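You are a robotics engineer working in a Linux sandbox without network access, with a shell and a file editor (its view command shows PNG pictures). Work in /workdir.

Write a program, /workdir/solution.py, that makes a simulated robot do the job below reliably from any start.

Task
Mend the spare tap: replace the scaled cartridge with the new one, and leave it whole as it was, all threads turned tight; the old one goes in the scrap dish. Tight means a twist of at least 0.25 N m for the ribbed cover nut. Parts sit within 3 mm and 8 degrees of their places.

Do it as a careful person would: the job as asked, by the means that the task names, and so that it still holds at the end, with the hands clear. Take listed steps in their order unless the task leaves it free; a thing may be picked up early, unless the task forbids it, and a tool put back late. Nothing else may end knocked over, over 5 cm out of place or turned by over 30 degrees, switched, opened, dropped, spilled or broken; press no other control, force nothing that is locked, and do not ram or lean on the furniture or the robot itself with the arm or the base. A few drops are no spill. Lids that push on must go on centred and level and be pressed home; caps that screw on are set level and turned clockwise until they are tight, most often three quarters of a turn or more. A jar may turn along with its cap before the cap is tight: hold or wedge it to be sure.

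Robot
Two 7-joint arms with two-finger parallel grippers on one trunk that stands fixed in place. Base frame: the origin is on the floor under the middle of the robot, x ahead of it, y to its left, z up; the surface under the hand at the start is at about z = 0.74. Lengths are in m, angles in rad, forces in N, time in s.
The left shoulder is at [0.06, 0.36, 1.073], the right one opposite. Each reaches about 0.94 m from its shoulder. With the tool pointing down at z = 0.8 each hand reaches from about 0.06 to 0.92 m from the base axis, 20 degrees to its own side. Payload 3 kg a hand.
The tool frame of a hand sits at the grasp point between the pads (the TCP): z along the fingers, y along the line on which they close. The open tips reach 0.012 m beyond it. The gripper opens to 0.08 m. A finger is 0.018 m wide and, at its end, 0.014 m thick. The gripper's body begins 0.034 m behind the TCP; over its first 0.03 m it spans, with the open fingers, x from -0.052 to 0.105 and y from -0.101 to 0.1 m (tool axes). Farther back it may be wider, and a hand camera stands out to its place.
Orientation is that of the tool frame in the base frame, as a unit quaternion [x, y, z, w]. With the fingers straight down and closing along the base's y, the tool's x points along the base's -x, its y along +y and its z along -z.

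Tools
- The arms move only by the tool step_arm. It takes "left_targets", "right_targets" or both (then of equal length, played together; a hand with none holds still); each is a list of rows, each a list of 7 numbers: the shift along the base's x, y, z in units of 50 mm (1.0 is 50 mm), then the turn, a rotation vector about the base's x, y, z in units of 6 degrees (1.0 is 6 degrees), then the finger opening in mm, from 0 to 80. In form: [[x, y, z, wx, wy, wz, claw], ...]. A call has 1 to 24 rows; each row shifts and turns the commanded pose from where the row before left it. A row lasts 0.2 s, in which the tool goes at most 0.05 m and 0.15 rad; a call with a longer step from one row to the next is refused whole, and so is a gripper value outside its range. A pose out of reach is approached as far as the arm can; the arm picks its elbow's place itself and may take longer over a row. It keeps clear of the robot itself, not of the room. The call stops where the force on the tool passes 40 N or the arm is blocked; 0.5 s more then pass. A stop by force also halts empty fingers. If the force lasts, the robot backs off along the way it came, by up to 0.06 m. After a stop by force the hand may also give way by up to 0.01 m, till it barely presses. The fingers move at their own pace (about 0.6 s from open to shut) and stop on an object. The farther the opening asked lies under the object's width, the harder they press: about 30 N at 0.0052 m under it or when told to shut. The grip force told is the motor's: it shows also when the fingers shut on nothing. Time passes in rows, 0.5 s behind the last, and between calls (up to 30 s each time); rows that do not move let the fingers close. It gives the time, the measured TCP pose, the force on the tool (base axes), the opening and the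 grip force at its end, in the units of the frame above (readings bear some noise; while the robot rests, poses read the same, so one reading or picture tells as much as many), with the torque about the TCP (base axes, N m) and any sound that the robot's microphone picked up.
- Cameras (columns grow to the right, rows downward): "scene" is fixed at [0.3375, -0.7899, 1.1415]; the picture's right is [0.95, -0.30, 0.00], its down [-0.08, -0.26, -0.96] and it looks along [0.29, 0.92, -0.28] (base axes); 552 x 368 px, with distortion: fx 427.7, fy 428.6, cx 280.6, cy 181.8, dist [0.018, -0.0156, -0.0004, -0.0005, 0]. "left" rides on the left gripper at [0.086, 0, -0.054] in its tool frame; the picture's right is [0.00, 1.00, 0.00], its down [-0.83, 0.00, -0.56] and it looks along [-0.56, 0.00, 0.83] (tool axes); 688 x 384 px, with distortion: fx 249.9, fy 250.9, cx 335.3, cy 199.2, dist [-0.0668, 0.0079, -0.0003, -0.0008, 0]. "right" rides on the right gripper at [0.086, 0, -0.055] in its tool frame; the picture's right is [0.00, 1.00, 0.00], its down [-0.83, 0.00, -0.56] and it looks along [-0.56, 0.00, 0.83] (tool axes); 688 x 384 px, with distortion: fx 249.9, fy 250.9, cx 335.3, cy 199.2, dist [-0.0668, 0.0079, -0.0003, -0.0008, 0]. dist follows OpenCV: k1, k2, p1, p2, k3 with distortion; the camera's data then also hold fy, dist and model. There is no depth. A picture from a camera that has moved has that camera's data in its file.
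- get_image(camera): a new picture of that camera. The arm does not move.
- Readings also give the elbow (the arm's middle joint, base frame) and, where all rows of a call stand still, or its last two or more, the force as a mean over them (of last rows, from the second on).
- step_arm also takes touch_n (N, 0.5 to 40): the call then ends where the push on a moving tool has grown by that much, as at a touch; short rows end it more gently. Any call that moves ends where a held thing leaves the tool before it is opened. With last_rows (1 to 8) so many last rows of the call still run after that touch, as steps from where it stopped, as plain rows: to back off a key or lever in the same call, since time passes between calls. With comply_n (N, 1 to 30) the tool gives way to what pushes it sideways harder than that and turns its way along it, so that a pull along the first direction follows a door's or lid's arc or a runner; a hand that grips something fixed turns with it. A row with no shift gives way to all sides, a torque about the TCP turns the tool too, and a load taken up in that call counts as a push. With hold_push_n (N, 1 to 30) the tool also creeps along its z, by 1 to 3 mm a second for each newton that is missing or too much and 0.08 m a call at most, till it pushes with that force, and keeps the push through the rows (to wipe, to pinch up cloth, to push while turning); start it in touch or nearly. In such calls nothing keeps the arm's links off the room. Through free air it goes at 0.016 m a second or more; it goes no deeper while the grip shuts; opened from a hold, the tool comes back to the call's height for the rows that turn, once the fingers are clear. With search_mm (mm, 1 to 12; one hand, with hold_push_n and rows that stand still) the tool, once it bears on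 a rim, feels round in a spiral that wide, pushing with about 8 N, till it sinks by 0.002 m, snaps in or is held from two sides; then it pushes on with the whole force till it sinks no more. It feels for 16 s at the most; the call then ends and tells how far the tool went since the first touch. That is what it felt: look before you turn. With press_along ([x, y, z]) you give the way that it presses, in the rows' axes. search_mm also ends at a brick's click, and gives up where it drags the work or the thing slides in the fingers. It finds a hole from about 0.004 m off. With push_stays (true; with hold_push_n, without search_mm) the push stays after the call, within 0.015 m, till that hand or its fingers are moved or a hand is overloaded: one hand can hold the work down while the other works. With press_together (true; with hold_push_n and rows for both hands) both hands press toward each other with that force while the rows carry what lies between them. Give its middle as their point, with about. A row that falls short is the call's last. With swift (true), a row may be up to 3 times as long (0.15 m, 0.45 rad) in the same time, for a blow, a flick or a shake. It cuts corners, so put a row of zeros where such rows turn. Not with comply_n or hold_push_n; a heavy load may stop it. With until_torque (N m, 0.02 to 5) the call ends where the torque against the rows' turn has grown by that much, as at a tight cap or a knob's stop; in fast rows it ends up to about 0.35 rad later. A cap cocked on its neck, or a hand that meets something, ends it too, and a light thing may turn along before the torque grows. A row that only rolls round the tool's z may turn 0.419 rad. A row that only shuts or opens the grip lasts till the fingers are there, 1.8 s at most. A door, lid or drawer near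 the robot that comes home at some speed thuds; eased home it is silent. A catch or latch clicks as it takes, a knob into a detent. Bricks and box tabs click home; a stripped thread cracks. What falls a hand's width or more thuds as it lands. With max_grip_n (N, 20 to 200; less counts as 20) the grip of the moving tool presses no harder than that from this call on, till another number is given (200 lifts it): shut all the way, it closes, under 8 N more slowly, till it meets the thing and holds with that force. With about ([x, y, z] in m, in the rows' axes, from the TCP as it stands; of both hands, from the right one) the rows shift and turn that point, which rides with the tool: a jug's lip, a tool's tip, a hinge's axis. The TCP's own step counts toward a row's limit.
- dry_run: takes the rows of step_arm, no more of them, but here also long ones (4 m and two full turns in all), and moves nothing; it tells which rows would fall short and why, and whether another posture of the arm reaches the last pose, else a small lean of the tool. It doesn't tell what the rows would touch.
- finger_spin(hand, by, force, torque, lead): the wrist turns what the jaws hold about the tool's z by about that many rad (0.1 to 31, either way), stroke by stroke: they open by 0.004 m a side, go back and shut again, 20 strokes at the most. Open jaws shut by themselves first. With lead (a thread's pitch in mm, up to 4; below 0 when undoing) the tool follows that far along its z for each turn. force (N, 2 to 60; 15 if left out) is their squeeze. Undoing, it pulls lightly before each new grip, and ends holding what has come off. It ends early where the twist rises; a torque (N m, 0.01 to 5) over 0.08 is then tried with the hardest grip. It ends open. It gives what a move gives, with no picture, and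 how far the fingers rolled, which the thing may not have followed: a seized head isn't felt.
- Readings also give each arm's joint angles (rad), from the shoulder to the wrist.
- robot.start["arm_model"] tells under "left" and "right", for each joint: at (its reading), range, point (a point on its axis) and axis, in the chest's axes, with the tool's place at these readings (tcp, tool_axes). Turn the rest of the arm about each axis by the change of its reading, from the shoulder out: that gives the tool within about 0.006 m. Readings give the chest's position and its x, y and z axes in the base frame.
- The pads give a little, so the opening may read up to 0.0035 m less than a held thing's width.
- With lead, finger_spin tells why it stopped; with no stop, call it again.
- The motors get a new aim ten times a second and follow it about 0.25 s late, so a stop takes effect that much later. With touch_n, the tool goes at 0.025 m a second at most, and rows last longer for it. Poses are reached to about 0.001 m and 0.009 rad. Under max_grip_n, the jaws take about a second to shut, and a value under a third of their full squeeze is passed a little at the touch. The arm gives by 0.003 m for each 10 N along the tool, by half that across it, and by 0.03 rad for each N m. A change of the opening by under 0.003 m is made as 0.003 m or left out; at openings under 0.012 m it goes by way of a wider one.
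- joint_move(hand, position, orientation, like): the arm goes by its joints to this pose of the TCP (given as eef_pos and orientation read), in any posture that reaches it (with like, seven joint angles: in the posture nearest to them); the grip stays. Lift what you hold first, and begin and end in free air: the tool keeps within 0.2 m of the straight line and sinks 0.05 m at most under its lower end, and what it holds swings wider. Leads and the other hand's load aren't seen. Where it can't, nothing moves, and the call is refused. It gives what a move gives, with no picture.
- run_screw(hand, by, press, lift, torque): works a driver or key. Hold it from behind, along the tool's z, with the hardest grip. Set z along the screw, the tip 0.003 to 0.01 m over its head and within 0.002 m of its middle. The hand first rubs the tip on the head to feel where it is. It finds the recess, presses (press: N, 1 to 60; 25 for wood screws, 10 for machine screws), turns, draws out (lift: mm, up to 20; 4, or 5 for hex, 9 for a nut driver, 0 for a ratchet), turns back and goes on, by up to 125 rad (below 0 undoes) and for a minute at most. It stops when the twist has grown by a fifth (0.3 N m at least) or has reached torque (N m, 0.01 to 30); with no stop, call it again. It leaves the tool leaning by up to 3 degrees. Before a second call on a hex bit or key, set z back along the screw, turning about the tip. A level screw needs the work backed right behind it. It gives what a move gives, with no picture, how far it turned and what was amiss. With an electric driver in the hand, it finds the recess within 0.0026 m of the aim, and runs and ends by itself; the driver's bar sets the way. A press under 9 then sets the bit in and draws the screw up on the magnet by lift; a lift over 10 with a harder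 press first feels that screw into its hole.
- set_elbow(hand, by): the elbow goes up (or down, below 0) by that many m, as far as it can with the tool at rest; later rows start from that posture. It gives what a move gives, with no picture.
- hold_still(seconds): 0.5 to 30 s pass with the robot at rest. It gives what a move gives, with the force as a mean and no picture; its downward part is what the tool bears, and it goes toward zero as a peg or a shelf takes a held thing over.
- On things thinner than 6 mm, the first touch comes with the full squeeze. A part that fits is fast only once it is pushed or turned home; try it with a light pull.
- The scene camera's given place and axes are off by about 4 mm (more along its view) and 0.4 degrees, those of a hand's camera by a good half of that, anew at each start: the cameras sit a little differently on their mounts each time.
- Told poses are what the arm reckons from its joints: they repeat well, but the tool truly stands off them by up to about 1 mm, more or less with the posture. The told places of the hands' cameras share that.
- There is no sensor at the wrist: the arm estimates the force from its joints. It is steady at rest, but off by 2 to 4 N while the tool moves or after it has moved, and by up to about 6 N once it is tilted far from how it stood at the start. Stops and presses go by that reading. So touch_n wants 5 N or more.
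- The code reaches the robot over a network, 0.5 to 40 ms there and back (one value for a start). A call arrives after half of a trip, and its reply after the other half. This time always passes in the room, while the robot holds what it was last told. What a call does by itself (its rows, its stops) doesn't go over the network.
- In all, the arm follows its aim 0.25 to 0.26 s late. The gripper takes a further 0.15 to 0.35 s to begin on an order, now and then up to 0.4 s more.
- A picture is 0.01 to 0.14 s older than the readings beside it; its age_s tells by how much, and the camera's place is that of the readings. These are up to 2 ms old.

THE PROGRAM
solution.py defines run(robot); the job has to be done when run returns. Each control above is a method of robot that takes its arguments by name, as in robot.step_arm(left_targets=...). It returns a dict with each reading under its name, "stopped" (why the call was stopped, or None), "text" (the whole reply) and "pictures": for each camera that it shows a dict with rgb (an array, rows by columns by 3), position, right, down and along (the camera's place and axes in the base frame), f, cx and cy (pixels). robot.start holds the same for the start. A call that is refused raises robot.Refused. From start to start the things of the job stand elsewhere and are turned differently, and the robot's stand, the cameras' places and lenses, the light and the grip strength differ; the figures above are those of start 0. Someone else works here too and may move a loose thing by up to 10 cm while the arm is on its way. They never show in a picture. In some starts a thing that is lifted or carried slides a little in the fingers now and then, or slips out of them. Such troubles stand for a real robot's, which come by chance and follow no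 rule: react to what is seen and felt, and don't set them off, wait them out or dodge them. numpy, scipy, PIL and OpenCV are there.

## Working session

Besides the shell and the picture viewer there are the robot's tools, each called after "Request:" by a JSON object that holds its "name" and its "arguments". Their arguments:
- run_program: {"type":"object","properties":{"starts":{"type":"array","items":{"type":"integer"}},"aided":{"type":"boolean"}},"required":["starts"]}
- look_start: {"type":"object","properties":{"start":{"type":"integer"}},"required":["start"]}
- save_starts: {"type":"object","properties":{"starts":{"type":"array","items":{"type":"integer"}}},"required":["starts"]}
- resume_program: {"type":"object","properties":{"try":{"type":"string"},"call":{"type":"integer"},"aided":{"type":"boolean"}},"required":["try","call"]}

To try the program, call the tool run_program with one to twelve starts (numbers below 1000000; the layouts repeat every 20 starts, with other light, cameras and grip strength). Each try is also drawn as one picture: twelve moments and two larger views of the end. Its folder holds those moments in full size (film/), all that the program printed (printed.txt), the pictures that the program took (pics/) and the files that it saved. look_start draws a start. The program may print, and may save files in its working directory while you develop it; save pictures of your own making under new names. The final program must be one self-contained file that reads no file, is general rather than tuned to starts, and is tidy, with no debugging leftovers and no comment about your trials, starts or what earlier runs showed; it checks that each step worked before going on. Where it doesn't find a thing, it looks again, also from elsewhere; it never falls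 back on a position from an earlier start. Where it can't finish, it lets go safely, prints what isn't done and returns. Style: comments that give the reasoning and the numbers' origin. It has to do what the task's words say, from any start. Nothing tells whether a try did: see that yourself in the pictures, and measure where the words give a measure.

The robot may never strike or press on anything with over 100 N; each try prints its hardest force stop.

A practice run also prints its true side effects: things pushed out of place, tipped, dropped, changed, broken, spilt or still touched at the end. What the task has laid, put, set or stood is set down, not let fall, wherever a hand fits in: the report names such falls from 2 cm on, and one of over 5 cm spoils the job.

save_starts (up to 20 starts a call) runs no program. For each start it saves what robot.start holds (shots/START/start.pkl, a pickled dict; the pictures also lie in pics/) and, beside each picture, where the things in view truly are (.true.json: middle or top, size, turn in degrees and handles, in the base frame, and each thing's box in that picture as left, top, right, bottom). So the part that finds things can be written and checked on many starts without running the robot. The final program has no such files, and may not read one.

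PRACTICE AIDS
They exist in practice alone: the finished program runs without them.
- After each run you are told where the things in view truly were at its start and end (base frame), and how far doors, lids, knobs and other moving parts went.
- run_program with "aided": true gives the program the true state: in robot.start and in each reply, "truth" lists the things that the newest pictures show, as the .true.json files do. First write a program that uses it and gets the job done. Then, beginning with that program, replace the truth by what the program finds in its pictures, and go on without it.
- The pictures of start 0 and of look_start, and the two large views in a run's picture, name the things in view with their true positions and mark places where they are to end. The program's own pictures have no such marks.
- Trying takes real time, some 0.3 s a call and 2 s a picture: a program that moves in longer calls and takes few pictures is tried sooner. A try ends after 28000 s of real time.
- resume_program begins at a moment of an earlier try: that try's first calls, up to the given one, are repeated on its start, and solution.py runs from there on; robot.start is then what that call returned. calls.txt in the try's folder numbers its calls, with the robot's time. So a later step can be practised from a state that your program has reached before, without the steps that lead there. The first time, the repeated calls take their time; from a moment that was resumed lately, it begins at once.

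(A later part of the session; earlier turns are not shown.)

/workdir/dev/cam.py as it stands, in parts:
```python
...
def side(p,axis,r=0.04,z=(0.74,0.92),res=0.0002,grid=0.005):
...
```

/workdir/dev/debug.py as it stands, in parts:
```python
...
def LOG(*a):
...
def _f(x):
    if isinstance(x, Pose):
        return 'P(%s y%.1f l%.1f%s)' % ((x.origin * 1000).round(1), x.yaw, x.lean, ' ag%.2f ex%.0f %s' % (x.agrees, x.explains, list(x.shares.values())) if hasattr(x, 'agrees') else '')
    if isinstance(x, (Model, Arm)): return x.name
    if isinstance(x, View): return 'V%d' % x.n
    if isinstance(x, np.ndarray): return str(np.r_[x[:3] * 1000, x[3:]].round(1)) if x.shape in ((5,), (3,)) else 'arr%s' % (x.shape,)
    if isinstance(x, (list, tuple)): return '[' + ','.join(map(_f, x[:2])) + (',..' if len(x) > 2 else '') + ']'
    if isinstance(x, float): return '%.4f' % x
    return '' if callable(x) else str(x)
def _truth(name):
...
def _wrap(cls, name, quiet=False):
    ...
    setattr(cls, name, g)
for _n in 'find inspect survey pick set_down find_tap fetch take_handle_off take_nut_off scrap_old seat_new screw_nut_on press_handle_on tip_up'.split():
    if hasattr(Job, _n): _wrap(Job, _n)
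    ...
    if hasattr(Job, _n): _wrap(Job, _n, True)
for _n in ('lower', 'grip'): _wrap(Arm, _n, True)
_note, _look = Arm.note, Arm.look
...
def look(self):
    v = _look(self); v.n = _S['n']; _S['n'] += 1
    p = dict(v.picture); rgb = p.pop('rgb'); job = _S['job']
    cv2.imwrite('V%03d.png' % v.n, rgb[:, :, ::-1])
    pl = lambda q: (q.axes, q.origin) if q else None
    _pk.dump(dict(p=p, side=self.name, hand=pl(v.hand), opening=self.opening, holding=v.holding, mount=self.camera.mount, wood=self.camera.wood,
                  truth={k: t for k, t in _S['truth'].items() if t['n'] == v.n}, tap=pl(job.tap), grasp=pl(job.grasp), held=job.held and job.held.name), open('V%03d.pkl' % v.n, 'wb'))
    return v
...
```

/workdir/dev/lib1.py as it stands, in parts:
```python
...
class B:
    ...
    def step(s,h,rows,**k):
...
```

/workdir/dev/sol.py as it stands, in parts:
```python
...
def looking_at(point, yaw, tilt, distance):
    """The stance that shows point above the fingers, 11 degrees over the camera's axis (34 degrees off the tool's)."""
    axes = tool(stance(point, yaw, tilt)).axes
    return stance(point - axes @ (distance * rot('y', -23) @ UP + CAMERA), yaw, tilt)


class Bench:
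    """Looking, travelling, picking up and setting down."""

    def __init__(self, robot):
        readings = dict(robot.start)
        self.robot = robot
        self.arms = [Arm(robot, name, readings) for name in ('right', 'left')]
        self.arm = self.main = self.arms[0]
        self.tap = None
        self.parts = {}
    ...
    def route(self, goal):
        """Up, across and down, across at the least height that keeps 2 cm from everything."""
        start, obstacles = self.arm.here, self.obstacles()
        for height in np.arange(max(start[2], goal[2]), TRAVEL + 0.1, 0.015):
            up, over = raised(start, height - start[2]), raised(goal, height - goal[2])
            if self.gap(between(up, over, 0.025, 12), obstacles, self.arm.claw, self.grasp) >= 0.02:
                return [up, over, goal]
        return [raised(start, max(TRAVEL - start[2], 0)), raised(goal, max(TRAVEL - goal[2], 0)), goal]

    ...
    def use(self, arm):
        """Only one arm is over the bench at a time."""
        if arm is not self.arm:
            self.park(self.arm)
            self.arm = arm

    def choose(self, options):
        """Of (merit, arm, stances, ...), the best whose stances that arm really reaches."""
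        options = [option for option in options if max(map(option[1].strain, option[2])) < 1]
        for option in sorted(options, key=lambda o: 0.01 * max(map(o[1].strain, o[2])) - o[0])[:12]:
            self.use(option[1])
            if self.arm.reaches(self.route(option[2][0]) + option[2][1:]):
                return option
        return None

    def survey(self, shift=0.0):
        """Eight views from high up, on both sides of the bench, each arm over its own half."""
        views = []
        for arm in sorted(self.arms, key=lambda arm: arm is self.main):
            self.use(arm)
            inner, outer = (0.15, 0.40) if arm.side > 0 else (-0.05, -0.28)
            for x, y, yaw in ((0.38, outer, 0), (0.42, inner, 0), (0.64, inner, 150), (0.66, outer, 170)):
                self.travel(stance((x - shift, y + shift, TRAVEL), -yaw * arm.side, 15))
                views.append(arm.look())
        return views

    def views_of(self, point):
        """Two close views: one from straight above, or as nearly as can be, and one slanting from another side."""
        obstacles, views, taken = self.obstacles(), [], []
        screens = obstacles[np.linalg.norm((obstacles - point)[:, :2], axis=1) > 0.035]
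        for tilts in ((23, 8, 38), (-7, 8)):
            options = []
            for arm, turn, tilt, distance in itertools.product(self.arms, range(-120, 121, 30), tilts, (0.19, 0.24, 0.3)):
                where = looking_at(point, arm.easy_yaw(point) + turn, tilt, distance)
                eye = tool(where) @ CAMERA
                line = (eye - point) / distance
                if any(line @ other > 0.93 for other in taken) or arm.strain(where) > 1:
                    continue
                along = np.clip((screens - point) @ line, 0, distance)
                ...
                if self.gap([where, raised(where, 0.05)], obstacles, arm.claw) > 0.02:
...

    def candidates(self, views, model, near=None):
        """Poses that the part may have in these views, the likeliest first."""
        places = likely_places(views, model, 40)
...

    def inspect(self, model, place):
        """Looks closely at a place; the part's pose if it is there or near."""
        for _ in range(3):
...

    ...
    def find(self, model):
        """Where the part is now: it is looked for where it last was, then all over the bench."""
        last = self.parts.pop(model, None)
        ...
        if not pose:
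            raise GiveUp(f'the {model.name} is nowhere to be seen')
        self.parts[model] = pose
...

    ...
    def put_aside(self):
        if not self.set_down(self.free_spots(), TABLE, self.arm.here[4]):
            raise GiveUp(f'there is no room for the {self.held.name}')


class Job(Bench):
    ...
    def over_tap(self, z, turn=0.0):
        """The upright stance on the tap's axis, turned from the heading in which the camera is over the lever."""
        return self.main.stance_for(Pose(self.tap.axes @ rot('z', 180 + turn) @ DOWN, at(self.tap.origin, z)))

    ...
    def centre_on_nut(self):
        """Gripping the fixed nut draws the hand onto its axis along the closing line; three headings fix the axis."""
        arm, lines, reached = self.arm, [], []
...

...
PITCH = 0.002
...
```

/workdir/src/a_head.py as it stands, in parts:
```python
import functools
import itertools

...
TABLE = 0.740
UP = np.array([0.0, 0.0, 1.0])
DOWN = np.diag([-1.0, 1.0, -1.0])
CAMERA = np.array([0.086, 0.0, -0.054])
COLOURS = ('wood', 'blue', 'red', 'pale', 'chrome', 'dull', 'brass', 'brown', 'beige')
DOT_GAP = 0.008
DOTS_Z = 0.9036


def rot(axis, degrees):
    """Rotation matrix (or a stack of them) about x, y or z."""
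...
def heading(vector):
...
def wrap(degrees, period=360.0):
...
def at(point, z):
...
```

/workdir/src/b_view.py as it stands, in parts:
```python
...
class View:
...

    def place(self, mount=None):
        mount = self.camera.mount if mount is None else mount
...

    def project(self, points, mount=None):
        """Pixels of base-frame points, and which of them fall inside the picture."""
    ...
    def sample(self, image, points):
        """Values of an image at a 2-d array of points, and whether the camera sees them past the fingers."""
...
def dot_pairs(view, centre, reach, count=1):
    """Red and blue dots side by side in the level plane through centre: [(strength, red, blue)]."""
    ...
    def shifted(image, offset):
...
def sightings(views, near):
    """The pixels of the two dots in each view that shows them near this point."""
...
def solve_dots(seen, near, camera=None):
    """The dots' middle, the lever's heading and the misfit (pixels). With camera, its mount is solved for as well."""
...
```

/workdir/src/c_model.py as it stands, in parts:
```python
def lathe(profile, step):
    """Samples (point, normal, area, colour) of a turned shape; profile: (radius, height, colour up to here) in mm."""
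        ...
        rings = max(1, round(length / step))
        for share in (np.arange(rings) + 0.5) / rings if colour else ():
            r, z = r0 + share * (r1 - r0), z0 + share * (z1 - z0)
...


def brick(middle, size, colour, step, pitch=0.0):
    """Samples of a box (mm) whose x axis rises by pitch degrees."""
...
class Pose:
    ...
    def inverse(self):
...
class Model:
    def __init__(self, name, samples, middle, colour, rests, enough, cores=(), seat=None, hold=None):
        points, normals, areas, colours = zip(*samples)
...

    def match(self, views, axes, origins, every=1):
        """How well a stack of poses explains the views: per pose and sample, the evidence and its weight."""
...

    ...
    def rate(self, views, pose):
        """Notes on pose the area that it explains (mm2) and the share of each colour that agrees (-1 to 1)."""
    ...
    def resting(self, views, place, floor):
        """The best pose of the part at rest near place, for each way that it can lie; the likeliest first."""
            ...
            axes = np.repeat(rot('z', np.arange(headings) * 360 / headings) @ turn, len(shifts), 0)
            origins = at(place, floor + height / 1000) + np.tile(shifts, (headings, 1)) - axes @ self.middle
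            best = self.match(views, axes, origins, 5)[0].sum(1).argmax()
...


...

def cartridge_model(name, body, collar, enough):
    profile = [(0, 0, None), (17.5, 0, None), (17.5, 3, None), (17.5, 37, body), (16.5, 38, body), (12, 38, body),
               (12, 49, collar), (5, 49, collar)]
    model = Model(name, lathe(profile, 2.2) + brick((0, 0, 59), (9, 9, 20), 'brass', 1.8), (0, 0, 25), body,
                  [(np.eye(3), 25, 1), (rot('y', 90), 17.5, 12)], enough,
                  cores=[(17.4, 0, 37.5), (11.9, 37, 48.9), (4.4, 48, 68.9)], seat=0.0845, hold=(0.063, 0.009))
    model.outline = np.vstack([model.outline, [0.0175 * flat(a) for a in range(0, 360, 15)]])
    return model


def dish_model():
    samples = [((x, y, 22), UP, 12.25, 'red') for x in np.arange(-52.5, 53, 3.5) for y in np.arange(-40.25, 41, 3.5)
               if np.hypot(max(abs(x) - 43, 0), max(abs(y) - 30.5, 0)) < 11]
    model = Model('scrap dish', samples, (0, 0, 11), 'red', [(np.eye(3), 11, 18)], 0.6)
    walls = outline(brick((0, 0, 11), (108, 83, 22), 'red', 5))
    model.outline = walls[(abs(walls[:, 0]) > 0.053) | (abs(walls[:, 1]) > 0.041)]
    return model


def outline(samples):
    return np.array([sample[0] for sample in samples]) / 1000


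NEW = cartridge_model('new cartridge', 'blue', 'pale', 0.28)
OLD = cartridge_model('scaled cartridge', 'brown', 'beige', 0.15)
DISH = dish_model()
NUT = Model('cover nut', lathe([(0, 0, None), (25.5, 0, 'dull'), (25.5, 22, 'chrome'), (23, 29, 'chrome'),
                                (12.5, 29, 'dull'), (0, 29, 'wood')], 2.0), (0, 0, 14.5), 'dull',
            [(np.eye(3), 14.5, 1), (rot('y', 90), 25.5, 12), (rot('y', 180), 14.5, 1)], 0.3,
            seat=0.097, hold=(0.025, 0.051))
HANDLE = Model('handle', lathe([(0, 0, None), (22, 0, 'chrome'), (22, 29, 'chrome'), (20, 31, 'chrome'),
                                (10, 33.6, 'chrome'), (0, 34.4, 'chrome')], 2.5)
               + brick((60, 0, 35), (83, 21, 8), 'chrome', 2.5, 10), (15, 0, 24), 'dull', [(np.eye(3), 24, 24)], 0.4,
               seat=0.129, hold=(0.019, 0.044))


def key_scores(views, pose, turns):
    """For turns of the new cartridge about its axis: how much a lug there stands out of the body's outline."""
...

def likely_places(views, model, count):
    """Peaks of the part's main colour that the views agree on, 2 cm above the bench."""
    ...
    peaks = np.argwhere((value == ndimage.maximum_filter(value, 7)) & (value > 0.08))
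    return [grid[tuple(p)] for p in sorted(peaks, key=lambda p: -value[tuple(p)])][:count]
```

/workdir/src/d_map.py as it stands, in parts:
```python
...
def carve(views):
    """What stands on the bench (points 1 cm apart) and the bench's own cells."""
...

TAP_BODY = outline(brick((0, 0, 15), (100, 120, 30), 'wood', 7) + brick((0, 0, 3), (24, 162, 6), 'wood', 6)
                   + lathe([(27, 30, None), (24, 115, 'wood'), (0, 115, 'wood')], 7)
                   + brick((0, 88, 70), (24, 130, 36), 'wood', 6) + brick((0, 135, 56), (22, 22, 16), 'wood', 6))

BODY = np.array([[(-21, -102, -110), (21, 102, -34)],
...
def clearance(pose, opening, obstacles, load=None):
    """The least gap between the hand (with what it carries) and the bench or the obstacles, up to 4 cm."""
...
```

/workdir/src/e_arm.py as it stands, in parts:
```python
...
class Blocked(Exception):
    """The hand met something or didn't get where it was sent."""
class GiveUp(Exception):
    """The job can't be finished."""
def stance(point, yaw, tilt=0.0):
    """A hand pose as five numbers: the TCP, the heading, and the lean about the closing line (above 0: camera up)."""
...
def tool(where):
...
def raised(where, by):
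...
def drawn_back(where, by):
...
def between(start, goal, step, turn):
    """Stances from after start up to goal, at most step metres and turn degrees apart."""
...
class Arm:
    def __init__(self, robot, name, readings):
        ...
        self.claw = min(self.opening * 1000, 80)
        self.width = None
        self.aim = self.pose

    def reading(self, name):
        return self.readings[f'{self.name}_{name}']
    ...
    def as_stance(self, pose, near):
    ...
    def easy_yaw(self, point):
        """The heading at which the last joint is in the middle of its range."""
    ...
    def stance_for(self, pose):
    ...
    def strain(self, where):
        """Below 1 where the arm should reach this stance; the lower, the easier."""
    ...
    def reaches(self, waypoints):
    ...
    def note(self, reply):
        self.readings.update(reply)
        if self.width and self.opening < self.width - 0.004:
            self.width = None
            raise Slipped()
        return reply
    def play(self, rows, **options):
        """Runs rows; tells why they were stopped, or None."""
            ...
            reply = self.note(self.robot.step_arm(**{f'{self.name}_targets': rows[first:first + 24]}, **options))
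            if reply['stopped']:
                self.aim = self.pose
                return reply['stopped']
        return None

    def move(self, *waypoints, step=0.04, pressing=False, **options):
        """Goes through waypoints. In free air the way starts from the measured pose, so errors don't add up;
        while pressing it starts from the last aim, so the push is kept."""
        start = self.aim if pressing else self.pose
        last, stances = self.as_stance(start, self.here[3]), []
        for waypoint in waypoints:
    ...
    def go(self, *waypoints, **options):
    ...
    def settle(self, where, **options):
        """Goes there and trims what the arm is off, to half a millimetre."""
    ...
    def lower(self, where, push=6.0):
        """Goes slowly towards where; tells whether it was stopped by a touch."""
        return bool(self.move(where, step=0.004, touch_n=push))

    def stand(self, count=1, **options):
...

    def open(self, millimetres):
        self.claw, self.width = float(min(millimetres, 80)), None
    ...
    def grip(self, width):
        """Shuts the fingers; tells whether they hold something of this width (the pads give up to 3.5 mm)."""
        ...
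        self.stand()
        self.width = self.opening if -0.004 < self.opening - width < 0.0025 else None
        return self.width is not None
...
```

```bash
cd /workdir && cp -r src src_v1 && python - <<'E'
def sub(f,a,b):
    s=open(f).read(); assert s.count(a)==1,(f,a,s.count(a)); open(f,'w').write(s.replace(a,b))
sub('src/a_head.py','import functools\n','import copy\nimport functools\n')
sub('src/a_head.py','DOTS_Z = 0.9036\n','DOTS_Z = 0.9036\nPITCH = 0.002\n')
sub('src/b_view.py',"""    def place(self, mount=None):""","""    def without(self, points):
        \"\"\"This view with the things at these points (1 cm apart at most) blanked: they no longer count as a part.\"\"\"
        pixels, inside = self.project(points)
        radii = 0.008 * self.picture['f'] / np.linalg.norm(points - self.place()[0], axis=1)
        unexplained = np.ones(self.a.shape, np.float32)
        for (u, v), radius in zip(pixels[inside], radii[inside]):
            cv2.circle(unexplained, (int(u), int(v)), int(radius) + 1, 0, -1)
        view = copy.copy(self)
        view.evidence = np.minimum(self.evidence, unexplained)
        return view

    def place(self, mount=None):""")
f='src/c_model.py'
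sub(f,"for share in (np.arange(rings) + 0.5) / rings if colour else ():","for share in (np.arange(rings) + 0.5) / rings:")
s=open(f).read()
a=s.index("    def __init__(self, name, samples"); b=s.index("    def match(")
s=s[:a]+'''    def __init__(self, name, samples, middle, colour, rests, enough, cores=(), seat=0, hold=(0, 0), waist=(0, 0)):
        points, normals, areas, colours = zip(*[sample for sample in samples if sample[3]])
        self.name, self.colour, self.enough = name, colour, enough
        self.points, self.normals, self.areas = np.float32(points) / 1000, np.float32(normals), np.float32(areas)
        self.colours = np.array([COLOURS.index(c) for c in colours])
        self.middle, self.cores = np.array(middle) / 1000, np.reshape(cores, (-1, 3)) / 1000
        self.seat, self.hold, self.waist = seat / 1000, np.array(hold) / 1000, np.array(waist) / 1000
        skin = outline(samples)
        self.outline = skin[::3]
        self.top = skin[np.hypot(skin[:, 0], skin[:, 1]) < 0.02, 2].max()
        self.rests = [(turn, ((self.middle - skin) @ turn[2]).max(), headings) for turn, headings in rests]

'''+s[b:]
s=s.replace("floor + height / 1000)","floor + height)")
a=s.index("def cartridge_model"); b=s.index("def key_scores")
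s=s[:a]+'''def cartridge_model(name, body, collar, enough):
    profile = [(0, 0, None), (17.5, 0, None), (17.5, 3, None), (17.5, 37, body), (16.5, 38, body), (12, 38, body),
               (12, 49, collar), (5, 49, collar)]
    return Model(name, lathe(profile, 2.2) + brick((0, 0, 59), (9, 9, 20), 'brass', 1.8), (0, 0, 25), body,
                 [(np.eye(3), 1), (rot('y', 90), 12)], enough,
                 cores=[(17.4, 0, 37.5), (11.9, 37, 48.9), (4.4, 48, 68.9)], seat=84.5, hold=(63, 9), waist=(25, 35))


def dish_model():
    top = [((x, y, 22), UP, 12.25, 'red') for x in np.arange(-52.5, 53, 3.5) for y in np.arange(-40.25, 41, 3.5)
           if np.hypot(max(abs(x) - 43, 0), max(abs(y) - 30.5, 0)) < 11]
    box = brick((0, 0, 11), (108, 83, 22), None, 3)
    model = Model('scrap dish', top + box, (0, 0, 11), 'red', [(np.eye(3), 18)], (0.6, 2500))
    model.outline = outline([sample for sample in box if sample[1][2] == 0])[::3]
    return model


def outline(samples):
    return np.array([sample[0] for sample in samples]) / 1000


NEW = cartridge_model('new cartridge', 'blue', 'pale', (0.28, 300))
OLD = cartridge_model('scaled cartridge', 'brown', 'beige', (0.15, 150))
DISH = dish_model()
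NUT = Model('cover nut', lathe([(0, 0, None), (25.5, 0, 'dull'), (25.5, 22, 'chrome'), (23, 29, 'chrome'),
                                (12.5, 29, 'dull'), (0, 29, 'wood')], 2.0), (0, 0, 14.5), 'dull',
            [(np.eye(3), 1), (rot('y', 90), 12), (rot('y', 180), 1)], (0.3, 400), seat=97, hold=(25, 51), waist=(13, 51))
HANDLE = Model('handle', lathe([(0, 0, None), (22, 0, 'chrome'), (22, 29, 'chrome'), (20, 31, 'chrome'),
                                (10, 33.6, 'chrome'), (0, 34.4, 'chrome')], 2.5)
               + brick((60, 0, 35), (83, 21, 8), 'chrome', 2.5, 10), (15, 0, 24), 'dull',
               [(turn, 24) for turn in (np.eye(3), rot('y', -6) @ rot('x', 180), rot('y', 6.5) @ rot('x', 90),
                                        rot('y', 6.5) @ rot('x', -90))],
               (0.4, 800), seat=129, hold=(19, 44), waist=(8, 44))


'''+s[b:]
open(f,'w').write(s)
sub('src/d_map.py','''TAP_BODY = outline(brick((0, 0, 15), (100, 120, 30), 'wood', 7) + brick((0, 0, 3), (24, 162, 6), 'wood', 6)
                   + lathe([(27, 30, None), (24, 115, 'wood'), (0, 115, 'wood')], 7)
                   + brick((0, 88, 70), (24, 130, 36), 'wood', 6) + brick((0, 135, 56), (22, 22, 16), 'wood', 6))
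''','''BLOCK = outline(brick((0, 0, 15), (100, 120, 30), None, 7))
TAP = outline(lathe([(27, 30, None), (24, 115, None), (0, 115, None)], 7)
              + brick((0, 88, 70), (24, 130, 36), None, 6) + brick((0, 135, 56), (22, 22, 16), None, 6)
              + brick((0, 70, 3), (24, 22, 6), None, 6) + brick((0, -70, 3), (24, 22, 6), None, 6))
''')
f='src/e_arm.py'
sub(f,"""        self.width = None
        self.aim = self.pose
""","""        self.width = None
        self.aim = self.pose
        self.heard = ''
""")
sub(f,"""        self.readings.update(reply)
""","""        self.readings.update(reply)
        self.heard += ''.join(line for line in reply['text'].split('\\n') if line.startswith('heard'))
""")
sub(f,"""            if reply['stopped']:
                self.aim = self.pose
                return reply['stopped']
""","""            if reply['stopped'] or 'hold_push_n' in options:
                self.aim = self.pose
                return reply['stopped']
""")
sub(f,"""        start = self.aim if pressing else self.pose
""","""        start = self.aim if pressing or np.linalg.norm(self.aim.origin - self.pose.origin) > 0.003 else self.pose
""")
sub(f,"step=0.004, touch_n=push","step=0.002, touch_n=push")
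sub(f,"""    def open(self, millimetres):""","""    def turn(self, degrees, **options):
        \"\"\"Turns about the vertical, 2 degrees a row, and waits for the arm to follow.\"\"\"
        count = int(np.ceil(abs(degrees) / 2))
        self.aim = Pose(rot('z', degrees) @ self.aim.axes, self.aim.origin)
        self.play([[0.0] * 5 + [degrees / count / 6, self.claw]] * count + [[0.0] * 6 + [self.claw]] * 3, **options)

    def open(self, millimetres):""")
sub(f,"-0.004 < self.opening - width < 0.0025","-0.004 < self.opening - width < 0.005")
E
cat > src/f_bench.py <<'E'


TRAVEL = 1.06
SAFE = 0.008


def looking_at(point, yaw, tilt, distance):
    """The stance that shows point above the fingers, 11 degrees over the camera's axis (34 degrees off the tool's)."""
    axes = tool(stance(point, yaw, tilt)).axes
    return stance(point - axes @ (distance * rot('y', -23) @ UP + CAMERA), yaw, tilt)


def resting_stance(model, grasp, spot, yaw, tilt):
    """The stance in which a part held with this grasp just touches down, its middle over spot."""
    part = tool(stance(np.zeros(3), yaw, tilt)) @ grasp
    return stance(at(spot - part @ model.middle, spot[2] - (part @ model.outline)[:, 2].min()), yaw, tilt)


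def best_tilt(model, grasp, lean):
    """The hand's tilt that brings the held part nearest to this lean without the hand meeting the bench,
    and the lean that is then missing."""
    spot, nothing = TABLE * UP, np.zeros((0, 3))
    for miss, tilt in sorted((abs((tool(stance(spot, 0, t)) @ grasp).lean - lean), t) for t in range(-33, 61, 3)):
        if clearance(tool(resting_stance(model, grasp, spot, 0, tilt)), 0.06, nothing) >= SAFE:
            return tilt, miss
    return 0, 180


class Bench:
    """Looking, travelling, picking up and setting down."""

    def __init__(self, robot):
        readings = dict(robot.start)
        self.robot = robot
        self.arms = [Arm(robot, name, readings) for name in ('right', 'left')]
        self.arm = self.main = self.arms[0]
        self.tap = None
        self.parts = {}
        self.fixed, self.cells = np.zeros((0, 3)), np.zeros((0, 3))
        self.held = self.grasp = None

    def seated(self, model):
        return self.tap.shifted(model.seat * UP)

    def off_axis(self, point):
        return np.linalg.norm((point - self.tap.origin)[..., :2], axis=-1)

    def on_tap(self, pose):
        return self.off_axis(pose.origin) < 0.015 and pose.origin[2] > TABLE + 0.06 and pose.lean < 20

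    def in_dish(self, point):
        return DISH in self.parts and (abs((self.parts[DISH].inverse() @ point)[:2]) < (0.045, 0.033)).all()

    def floor(self, point):
        if self.off_axis(point) < 0.024:
            return TABLE + 0.115
        if (abs((self.tap.inverse() @ point)[:2]) < (0.05, 0.06)).all():
            return TABLE + 0.03
        return TABLE + 0.004 * self.in_dish(point)

    def obstacles(self, but=None, fixtures=(BLOCK, TAP)):
        points = [pose @ model.outline for model, pose in self.parts.items() if model is not but]
        return np.vstack([self.fixed, *points] + [self.tap @ shape for shape in fixtures if self.tap])

    def gap(self, stances, obstacles, claw, grasp=None):
        load = None
        if grasp:
            points = grasp @ self.held.outline
            load = (points.min(0), points.max(0))
        return min(clearance(tool(where), claw / 1000, obstacles, load) for where in stances)

    def route(self, goal):
        """Up, across and down, across at the least height that keeps 2 cm from everything."""
        start, obstacles = self.arm.here, self.obstacles()
        for height in np.arange(max(start[2], goal[2]), TRAVEL + 0.1, 0.015):
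            up, over = raised(start, height - start[2]), raised(goal, height - goal[2])
            if self.gap(between(up, over, 0.025, 12), obstacles, self.arm.claw, self.grasp) >= 0.02:
                return [up, over, goal]
        return [raised(start, max(TRAVEL - start[2], 0)), raised(goal, max(TRAVEL - goal[2], 0)), goal]

    def travel(self, goal):
        self.arm.go(*self.route(goal), step=0.03 if self.held else 0.045)

    def park(self, arm):
        home = stance((0.35, 0.50 * arm.side, 1.15), 0)
        here = arm.here
        arm.go(raised(here, max(TRAVEL - here[2], 0)), home, step=0.045)

    def use(self, arm):
        """Only one arm is over the bench at a time."""
        if arm is not self.arm:
            self.park(self.arm)
            self.arm = arm

    def choose(self, options):
        """Of (merit, arm, stances, ...), the best whose stances that arm really reaches."""
        options = [option for option in options if max(map(option[1].strain, option[2])) < 1]
        for option in sorted(options, key=lambda o: 0.01 * max(map(o[1].strain, o[2])) - o[0])[:20]:
            self.use(option[1])
            if self.arm.reaches(self.route(option[2][0]) + option[2][1:]):
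                return option
        return None

    def survey(self, shift=0.0):
        """Eight views from high up, on both sides of the bench, each arm over its own half."""
        views = []
        for arm in sorted(self.arms, key=lambda arm: arm is self.main):
            self.use(arm)
            inner, outer = (0.15, 0.40) if arm.side > 0 else (-0.05, -0.28)
            for x, y, yaw in ((0.38, outer, 0), (0.42, inner, 0), (0.64, inner, 150), (0.66, outer, 170)):
                self.travel(stance((x - shift, y + shift, TRAVEL), -yaw * arm.side, 15))
                views.append(arm.look())
        return views

    def views_of(self, point):
        """Two close views: one from straight above, or as nearly as can be, and one slanting from another side."""
        obstacles, views, taken = self.obstacles(), [], []
        screens = obstacles[np.linalg.norm((obstacles - point)[:, :2], axis=1) > 0.035]
        obstacles = np.vstack([obstacles, self.seated(NEW).shifted(0.035 * UP) @ NEW.outline])
        for tilts in ((23, 8, 38), (-7, 8)):
            options = []
            for arm, turn, tilt, distance in itertools.product(self.arms, range(-120, 121, 30), tilts, (0.19, 0.24, 0.3)):
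                where = looking_at(point, arm.easy_yaw(point) + turn, tilt, distance)
                line = (tool(where) @ CAMERA - point) / distance
                if any(line @ other > 0.93 for other in taken) or arm.strain(where) > 1:
                    continue
                along = np.clip((screens - point) @ line, 0, distance)
                open_view = min(np.linalg.norm(screens - point - along[:, None] * line, axis=1).min(), 0.035)
                if self.gap([where, raised(where, 0.05)], obstacles, arm.claw) > 0.02:
                    merit = (2 * open_view - 0.1 * distance - 0.0007 * abs(tilt - tilts[0]) + 0.03 * (arm is self.main)
                             - 0.00005 * abs(where[3] - arm.here[3]))
                    options.append((merit, arm, [where], line))
            option = self.choose(options)
            if option:
                self.travel(option[2][0])
                views.append(self.arm.look())
                taken.append(option[3])
        return views

    def candidates(self, views, model, near=None):
        """Poses that the part may have in these views, the likeliest first."""
        known = self.obstacles(but=DISH, fixtures=[TAP])
        views = [view.without(known) for view in views]
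        bench = cKDTree(self.cells)
        places = [place for place in likely_places(views, model)
                  if bench.query(at(place, TABLE))[0] < 0.025 and self.off_axis(place) < 0.5
                  and (near is None or np.linalg.norm((place - near)[:2]) < 0.2)]
        places = places[:8] if near is None else [near] + places[:5]
        poses = [model.resting(views, place, self.floor(place))[0] for place in places]
        return sorted([pose for pose in poses if pose.explains > 0.5 * model.enough[1]], key=lambda pose: -pose.explains)

    def inspect(self, model, place):
        """Looks closely at a place; the part's pose if it is there or near."""
        for _ in range(3):
            views = self.views_of(at(place, self.floor(place) + 0.025))
            poses = self.candidates(views, model, place) if views else []
            if not poses:
                return None
            if np.linalg.norm((poses[0] @ model.middle - place)[:2]) < 0.025:
                pose = self.refine(views, model, poses[0])
                return pose if pose.agrees >= model.enough[0] and poses[0].explains >= model.enough[1] else None
            place = poses[0] @ model.middle
        return None

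    def refine(self, views, model, pose):
        cartridge = model in (NEW, OLD)
        if cartridge and pose.lean < 20:
            pose = model.fit(views, pose, (2, 2, 0, 0, 0, 0))
            if model is NEW:
                turns = np.arange(0, 360, 4)
                pose = Pose(pose.axes @ rot('z', turns[key_scores(views, pose, turns).argmax()]), pose.origin)
            return model.fit(views, pose, (0.7, 0.7, 0, 0, 0, 4 if model is NEW else 25))
        pose = model.fit(views, pose, (2, 2, 0, 0, 0, 0 if model is NUT and not 20 < pose.lean < 160 else 4))
        if model is HANDLE and pose.lean < 20:
            dots = pose @ (0, 0, HANDLE.top)
            seen = sightings(views, dots)
            if seen:
                pose.origin[:2] = solve_dots(seen, dots)[0][:2]
        return pose

    def over_tap(self, z, turn=0.0):
        """The upright stance on the tap's axis, turned from the heading in which the camera is over the lever."""
        return self.main.stance_for(Pose(self.tap.axes @ rot('z', 180 + turn) @ DOWN, at(self.tap.origin, z)))

    def feel(self, model):
        """Lowers the fingertips (12 mm beyond the TCP) onto the tap: how far the part stands above its seat.
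        For the nut they are opened just wider than the cartridge."""
        self.use(self.main)
        arm, touching = self.arm, self.over_tap(self.seated(model).origin[2] + model.top + 0.012)
        arm.claw = 39 if model is NUT else 0
        self.travel(raised(touching, 0.045))
        arm.stand()
        arm.lower(raised(touching, -0.008))
        rise = arm.height - touching[2]
        arm.go(raised(arm.here, 0.03))
        return rise

    def find(self, model):
        """Where the part is now: it is looked for where it last was, then all over the bench."""
        last, pose = self.parts.pop(model, None), None
        if last and model is not DISH and self.off_axis(last.origin) < 0.04:
            rise = self.feel(model)
            pose = self.seated(model).shifted(max(rise, 0) * UP) if rise > -0.002 else None
        pose = pose or last and self.inspect(model, last @ model.middle)
        for shift in (0.0, 0.04):
            for guess in [] if pose else self.candidates(self.survey(shift), model)[:3]:
                pose = pose or self.inspect(model, guess @ model.middle)
        if not pose:
            raise GiveUp(f'the {model.name} is nowhere to be seen')
        self.parts[model] = pose
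        return pose

    def grasps(self, model, pose):
        """Ways to take the part: (merit, stance, width). Upright it is taken by its stem, rim or hub, best from
        straight above; otherwise across its axis, with a level closing line about which it can be turned over."""
        if pose.lean > 20:
            if pose.lean < 135:
                yaws = heading(pose.axes[:, 2]) + np.array([0, 180])
            else:
                yaws = pose.yaw + np.array([90, 270] if model is HANDLE else range(0, 360, 30))
            return [(-0.0001 * abs(tilt), drawn_back(stance(pose @ (0, 0, model.waist[0]), yaw, tilt), 0.004),
                     model.waist[1]) for yaw in yaws for tilt in range(-30, 56, 5)]
        if model is NUT:
            turns = [(0, turn) for turn in range(0, 360, 15)]
        elif model is HANDLE:
            turns = [(-0.0004 * abs(off) - 0.004 * (side == 0), side + off) for side in (0, 180) for off in (-25, 0, 25)]
        else:
            turns = [(0, turn) for turn in range(0, 360, 90)]
        return [(merit - 0.04 * (tilt != 0) - 0.001 * abs(tilt),
                 stance(pose @ (0, 0, model.hold[0] + 0.0025 * (tilt != 0)), pose.yaw + turn, tilt), model.hold[1])
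                for merit, turn in turns for tilt in (0, 15, -15, 30, -30, 45)]

    def plan_pick(self, model, pose, suits):
        obstacles, own, options = self.obstacles(but=model), pose @ model.outline, []
        for arm, (merit, where, width) in itertools.product(self.arms, self.grasps(model, pose)):
            where = arm.stance_for(tool(where))
            before = drawn_back(where, 0.07)
            if arm.strain(where) > 1 or pose.lean > 20 and clearance(tool(where), width + 0.008, own) < 0.001:
                continue
            merit += 0.04 * (arm is self.main) + suits(arm, where)
            for spare in (22, 10):
                claw = min(width * 1000 + spare, 80)
                slow = self.gap([where, drawn_back(where, 0.02), drawn_back(where, 0.045)], obstacles, claw)
                fast = self.gap([before, raised(before, 0.05)], obstacles, claw)
                if fast > 0.004 and slow > -0.01:
                    options.append((merit + 0.0004 * spare + min(slow, fast, 0.025) + 10 * min(slow - SAFE, 0),
                                    arm, [before, where], claw, width))
        return self.choose(options)

    def pick(self, model, suits=lambda arm, where: 0):
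        """Takes the part from where it was last seen; False if it wasn't there or wasn't caught."""
        pose = self.parts[model]
        option = self.plan_pick(model, pose, suits)
        if not option:
            return False
        _, arm, (before, where), arm.claw, width = option
        self.travel(before)
        if not self.on_tap(pose) and model.rate([arm.look()], pose).agrees < 0.3 * model.enough[0]:
            return False
        touched = arm.lower(where, 8.0)
        if not touched:
            arm.settle(where)
        if np.linalg.norm(arm.here[:3] - where[:3]) > 0.005 or not arm.grip(width):
            arm.open(option[3])
            arm.go(before, step=0.02)
            return False
        self.take(model, pose)
        return True

    def take(self, model, pose):
        """Notes that the fingers hold this part (shutting has drawn it to their middle) and lifts it: off the
        tap until it clears the stem or the rim, off the bench by 15 mm."""
        arm = self.arm
        self.held, self.grasp = model, arm.pose.inverse() @ pose
        self.grasp.origin[1] -= (self.grasp @ (0, 0, model.hold[0] if pose.lean < 20 else model.waist[0]))[1]
        self.parts.pop(model, None)
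        lift = self.entry(model) - pose.origin[2] + 0.012 if self.on_tap(pose) else 0
        arm.go(raised(arm.here, max(lift, 0.015)), step=0.008)

    def entry(self, model):
        """The height at which a part's foot is level with what it goes over or into: the stem's top, or the rim."""
        return TABLE + (0.115 if model in (NEW, OLD) else NEW.seat + NEW.top)

    def free_spots(self):
        """Bare places on the bench, well inside its edges: the roomy ones near the tap first."""
        cells = self.cells[::3]
        room = cKDTree(self.obstacles()[:, :2]).query(cells[:, :2])[0]
        border = np.minimum(cells - self.cells.min(0), self.cells.max(0) - cells)[:, :2].min(1) + 0.02
        merit = np.minimum(np.minimum(room, border), 0.10) - 0.15 * self.off_axis(cells)
        spots = []
        for k in np.argsort(-merit)[:600]:
            spot = at(cells[k], TABLE)
            if (self.main.strain(stance(spot, self.main.easy_yaw(spot))) < 0.85
                    and all(np.linalg.norm(spot - other) > 0.035 for _, other in spots)):
                spots.append((merit[k], spot))
        return spots[:12]

    def set_down(self, spots, tilt, early):
        """Lowers the held part on the best of these spots with the hand at this tilt, and lets go, unless it touches
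        down more than early metres too high."""
        arm, obstacles, options = self.arm, self.obstacles(), []
        claw, plan = min(arm.width * 1000 + 14, 80), cKDTree(obstacles[:, :2])
        for (merit, spot), turn in itertools.product(spots, range(-135, 136, 15)):
            where = resting_stance(self.held, self.grasp, spot, arm.easy_yaw(spot) + turn, tilt)
            if arm.strain(where) < 0.9:
                load = (tool(where) @ self.grasp) @ self.held.outline[::3]
                gap = min(self.gap([where, raised(where, 0.04), drawn_back(where, 0.05)], obstacles, claw),
                          plan.query(load[:, :2])[0].min() + 0.005)
                if gap > -0.005:
                    options.append((merit + min(gap, 0.03) + 8 * min(gap - SAFE, 0) - 0.0001 * abs(where[3] - arm.here[3]),
                                    arm, [raised(where, 0.03), where]))
        option = self.choose(options)
        if not option:
            return False
        above, where = option[2]
        self.travel(above)
        arm.lower(raised(where, -0.015))
        if arm.height > where[2] + early:
            return False
        self.let_go(claw)
        return True

    def let_go(self, claw):
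        arm = self.arm
        self.parts[self.held] = arm.pose @ self.grasp
        self.held = self.grasp = None
        arm.open(claw)
        arm.go(drawn_back(arm.here, 0.06), step=0.02)

    def put_aside(self, tilt=None):
        """Sets the held part down on the bench: with the hand at this tilt if there is room, else as it is held."""
        spots, now = self.free_spots(), self.arm.here[4]
        if not any(self.set_down(spots, t, 1.0) for t in ([] if tilt is None else [tilt]) + [now, 0]):
            raise GiveUp(f'there is no room for the {self.held.name}')

    def turn_over(self, model):
        """Turns a lying part by a quarter turn at most, from its head to its side or from there to its foot. The
        hand swings from one limit that the bench sets to the other, and the part tips the rest of the way."""
        pose = self.parts[model]
        lean = 0 if pose.lean < 135 else 90

        def suits(_, where):
            return -0.004 * max(best_tilt(model, tool(where).inverse() @ pose, lean)[1] - 8, 0)

        if self.pick(model, suits):
            self.put_aside(best_tilt(model, self.grasp, lean)[0])
E
cat > src/g_job.py <<'E'


class Job(Bench):
    def __init__(self, robot):
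        super().__init__(robot)
        self.tight_at = None

    def prepare(self):
        """Finds the tap, the dish and the spare before anything is touched."""
        self.tap, self.parts = None, {}
        for arm in self.arms:
            self.park(arm)
        views = self.survey(0.04 * (len(self.cells) > 0))
        standing, self.cells = carve(views)
        self.fixed = np.zeros((0, 3))
        dots = self.spot_tap(views)
        if dots is None:
            return False
        guesses = {model: self.candidates(views, model) for model in (DISH, NEW)}
        if not all(guesses.values()):
            return False
        tap = cKDTree(self.obstacles()[:, :2])
        standing = standing[tap.query(standing[:, :2])[0] > 0.03]
        self.parts[DISH], self.fixed = guesses[DISH][0], standing
        places = [at(pose.origin, TABLE + 0.06) for pose in (self.tap, guesses[DISH][0], guesses[NEW][0])]
        self.main = min(self.arms, key=lambda arm: max(np.linalg.norm(place - arm.shoulder) for place in places))
        if not self.measure_tap(dots):
            return False
        for guess in guesses[NEW][:3]:
            self.fixed = standing[np.linalg.norm((standing - guess @ NEW.middle)[:, :2], axis=1) > 0.034]
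            pose = self.inspect(NEW, guess @ NEW.middle)
            if pose:
                self.parts[NEW] = pose
                return True
        return False

    def place_tap(self, dots, yaw):
        self.tap = Pose(rot('z', yaw), at(dots, TABLE))
        self.parts.update({model: self.seated(model) for model in (OLD, NUT, HANDLE)})

    def spot_tap(self, views):
        pairs = [(strength, (red + blue) / 2, heading(red - blue) + 90) for view in views
                 for strength, red, blue in dot_pairs(view, np.array([0.55, 0.0, DOTS_Z]), 0.3, 3)]
        votes = [sum(s for s, p, y in pairs if np.linalg.norm(p - point) < 0.012 and abs(wrap(y - yaw)) < 30)
                 for _, point, yaw in pairs]
        if not pairs:
            return None
        _, dots, yaw = pairs[int(np.argmax(votes))]
        self.place_tap(dots, yaw)
        return dots

    def measure_tap(self, dots):
        self.use(self.main)
        arm, views = self.arm, []
        for turn, tilt, distance in ((-90, 20, 0.15), (-90, -10, 0.13), (0, 10, 0.13), (90, 25, 0.2), (90, -5, 0.13)):
            self.travel(looking_at(dots, arm.easy_yaw(dots) - turn * arm.side, tilt, distance))
            views.append(arm.look())
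        seen = sightings(views, dots)
        if len(seen) < 4:
            return False
        dots, yaw, misfit = solve_dots(seen, dots, arm.camera)
        self.place_tap(dots, yaw)
        return misfit < 1.0

    def take_off(self, model):
        if self.on_tap(self.parts[model]):
            if not (self.unscrew() if model is NUT else self.pick(model)):
                self.find(model)
                return False
            self.put_aside()
        return True

    def on_nut(self, rise, turn):
        """The stance round the nut when it is this far above its seat, turned from the middle of the wrist's range."""
        point = self.seated(NUT) @ (0, 0, NUT.hold[0] + rise)
        return stance(point, self.main.easy_yaw(point) + turn)

    def grip_nut(self, where, arriving=False):
        arm = self.arm
        if arriving:
            arm.claw = 70
            self.travel(raised(where, 0.04))
            if arm.lower(where, 8.0):
                raise Blocked()
        else:
            arm.open(64)
        arm.settle(where)
        if not arm.grip(NUT.hold[1]):
            raise Blocked()

    def centre_on_nut(self):
        """Gripping the fixed nut draws the hand onto its axis along the closing line; three headings fix the axis."""
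        arm, lines, reached = self.arm, [], []
        for turn in (100, 0, -100):
            self.grip_nut(self.on_nut(0, turn), arriving=not lines)
            lines.append(arm.pose.axes[:2, 1])
            reached.append(lines[-1] @ arm.pose.origin[:2])
        self.tap = Pose(self.tap.axes, at(np.linalg.lstsq(np.array(lines), np.array(reached), rcond=None)[0], TABLE))

    def unscrew(self):
        arm, felt = self.main, self.feel(NUT)
        untouched = self.tight_at is None
        if untouched:
            self.centre_on_nut()
            self.tight_at = felt
        rise = max(felt - self.tight_at, 0)
        for stroke in range(12):
            self.grip_nut(self.on_nut(rise, -100), arriving=stroke == 0 and not untouched)
            if rise < 3 * PITCH:
                rise += PITCH * 200 / 360
                arm.move(self.on_nut(rise, 100), pressing=True)
            elif stroke:
                arm.move(self.on_nut(rise, 100), pressing=True)
            if rise > 2.5 * PITCH:
                end = arm.as_stance(arm.aim, arm.here[3])
                arm.move(raised(end, 0.004), step=0.002, pressing=True)
                if arm.height > end[2] + 0.0025:
                    self.take(NUT, arm.pose @ Pose(DOWN, (0, 0, NUT.hold[0])))
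                    return True
                arm.move(end, step=0.002, pressing=True)
        self.free_hand()
        return False

    def scrap_old(self):
        dish = self.find(DISH)
        pose = self.find(OLD)
        if self.in_dish(pose @ OLD.middle):
            return True
        if self.pick(OLD):
            spots = [(-0.3 * np.hypot(x, y), dish @ (x, y, 0.004)) for x in (-0.022, 0, 0.022) for y in (-0.011, 0, 0.011)]
            self.set_down(spots, self.arm.here[4], 0.008)
        return False

    def fetch(self, model):
        """Takes a part upright in the main hand. Where that can't be done at once, the part is first taken off the
        tap, turned over or moved into the open, and the answer is False."""
        def final(arm, grasp):
            return arm.stance_for(self.seated(model) @ grasp.inverse())

        def suits(arm, where):
            return -0.06 * (model is not NUT and arm.strain(final(arm, tool(where).inverse() @ pose)) > 0.9)

        pose = self.find(model)
        if self.on_tap(pose):
            self.take_off(model)
        elif pose.lean > 20:
            self.turn_over(model)
        elif self.pick(model, suits):
            if self.arm is self.main and abs(self.arm.here[4]) < 5:
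                return self.on_nut(0, 100) if model is NUT else final(self.arm, self.grasp)
            self.put_aside()
        return None

    def lower_onto_tap(self, home):
        arm, clear = self.arm, self.entry(self.held) - self.seated(self.held).origin[2]
        self.travel(raised(home, clear + 0.012))
        arm.settle(raised(home, clear + 0.004), step=0.01)
        arm.lower(raised(home, -0.006))

    def work_in(self, home, within, rim):
        """Where the held part has stopped short, feels round for the hole while it is higher than rim, and turns
        it to and fro for the key. Tells how far it still is above home."""
        arm = self.arm
        for turn in (0, 0, 4, 4, 4, -16, -4, -4, 0, 12):
            if arm.height - home[2] < within:
                break
            if turn:
                arm.turn(turn, hold_push_n=6)
            elif arm.height - home[2] > rim:
                arm.stand(2, hold_push_n=8, search_mm=8)
        return arm.height - home[2]

    def seat_new(self):
        home = self.fetch(NEW)
        if home is None:
            return False
        self.lower_onto_tap(home)
        if self.work_in(home, 0.0015, 0.010) > 0.012:
            return False
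        self.let_go(30)
        return abs(self.feel(NEW) - self.tight_at) < 0.002

    def twist(self):
        """Turns the nut on in steps of 3 degrees across one rib or more; the highest twist that it stands."""
        arm, readings = self.arm, []
        for _ in range(12):
            arm.turn(-3)
            readings.append(arm.reading('torque')[2])
        arm.open(64)
        return max(readings) - arm.reading('torque')[2]

    def screw_nut_on(self):
        home = self.fetch(NUT)
        if home is None:
            return False
        arm = self.arm
        self.lower_onto_tap(home)
        self.let_go(64)
        for turn in (10, 100, 10, 100, None):
            rise = self.feel(NUT) - self.tight_at
            if rise < 3 * PITCH + 0.002:
                break
            if turn is None:
                return False
            self.grip_nut(self.on_nut(rise, turn), arriving=True)
            arm.lower(self.on_nut(0, turn))
            self.free_hand()
        if rise < 0:
            return False
        for stroke in range(10):
            self.grip_nut(self.on_nut(rise, 100), arriving=stroke == 0)
            rise = max(rise - PITCH * 200 / 360, 0)
            stopped = arm.move(self.on_nut(rise - 0.001 * (stroke < 2), -100), pressing=True, until_torque=0.35)
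            if stroke >= 4 and (stopped or stroke > 4) and self.twist() > 0.35:
                self.free_hand()
                self.parts[NUT] = self.seated(NUT)
                return abs(self.feel(NUT) - self.tight_at) < 0.001
        return False

    def press_handle_on(self):
        home = self.fetch(HANDLE)
        if home is None:
            return False
        arm = self.arm
        arm.heard = ''
        self.lower_onto_tap(home)
        if self.work_in(home, 0.003, 0.003) > 0.008:
            return False
        self.let_go(66)
        touching = self.over_tap(DOTS_Z + 0.012)
        for _ in range(3):
            arm.claw = 0
            self.travel(raised(touching, 0.025))
            arm.stand()
            arm.lower(raised(touching, -0.006))
            arm.stand(8, hold_push_n=30)
            arm.go(raised(touching, 0.03), step=0.02)
            if 'snap' in arm.heard:
                break
        else:
            return False
        self.parts[HANDLE] = self.seated(HANDLE)
        if abs(self.feel(HANDLE) - self.tight_at) > 0.002:
            return False
        arm.claw = 80
        pose = HANDLE.fit(self.views_of(self.seated(HANDLE) @ (0.04, 0, 0.03)), self.seated(HANDLE), (0, 0, 0, 0, 0, 6))
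        return abs(wrap(pose.yaw - self.tap.yaw)) < 5

    def free_hand(self):
        arm = self.arm
        arm.open(max(arm.claw, arm.opening * 1000 + 16))
        arm.go(drawn_back(arm.here, 0.06), step=0.02)

    def recover(self):
        """After a failed attempt: what is still held is set down, and what was dropped is found again."""
        arm, model = self.arm, self.held
        if model:
            arm.stand()
        if model and arm.opening > 0.004:
            arm.width = arm.opening
            arm.go(raised(arm.here, 0.04), step=0.008)
            self.put_aside()
        elif model:
            self.let_go(70)
            self.find(model)
        elif arm.claw == 0 and arm.opening > 0.004:
            self.free_hand()

    def persist(self, step, attempts):
        """Repeats a step until its own check says that it has worked."""
        for _ in range(attempts):
            try:
                self.recover()
                if step():
                    return True
            except (Slipped, Blocked, self.robot.Refused):
                continue
        return False

    def withdraw(self):
        if self.held and self.arm.width:
            self.put_aside()
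        self.arm.open(80)
        self.park(self.arm)
        return True

    def mend(self):
        steps = [('find the tap, the dish and the spare', self.prepare, 3),
                 ('pull the handle off', lambda: self.take_off(HANDLE), 6),
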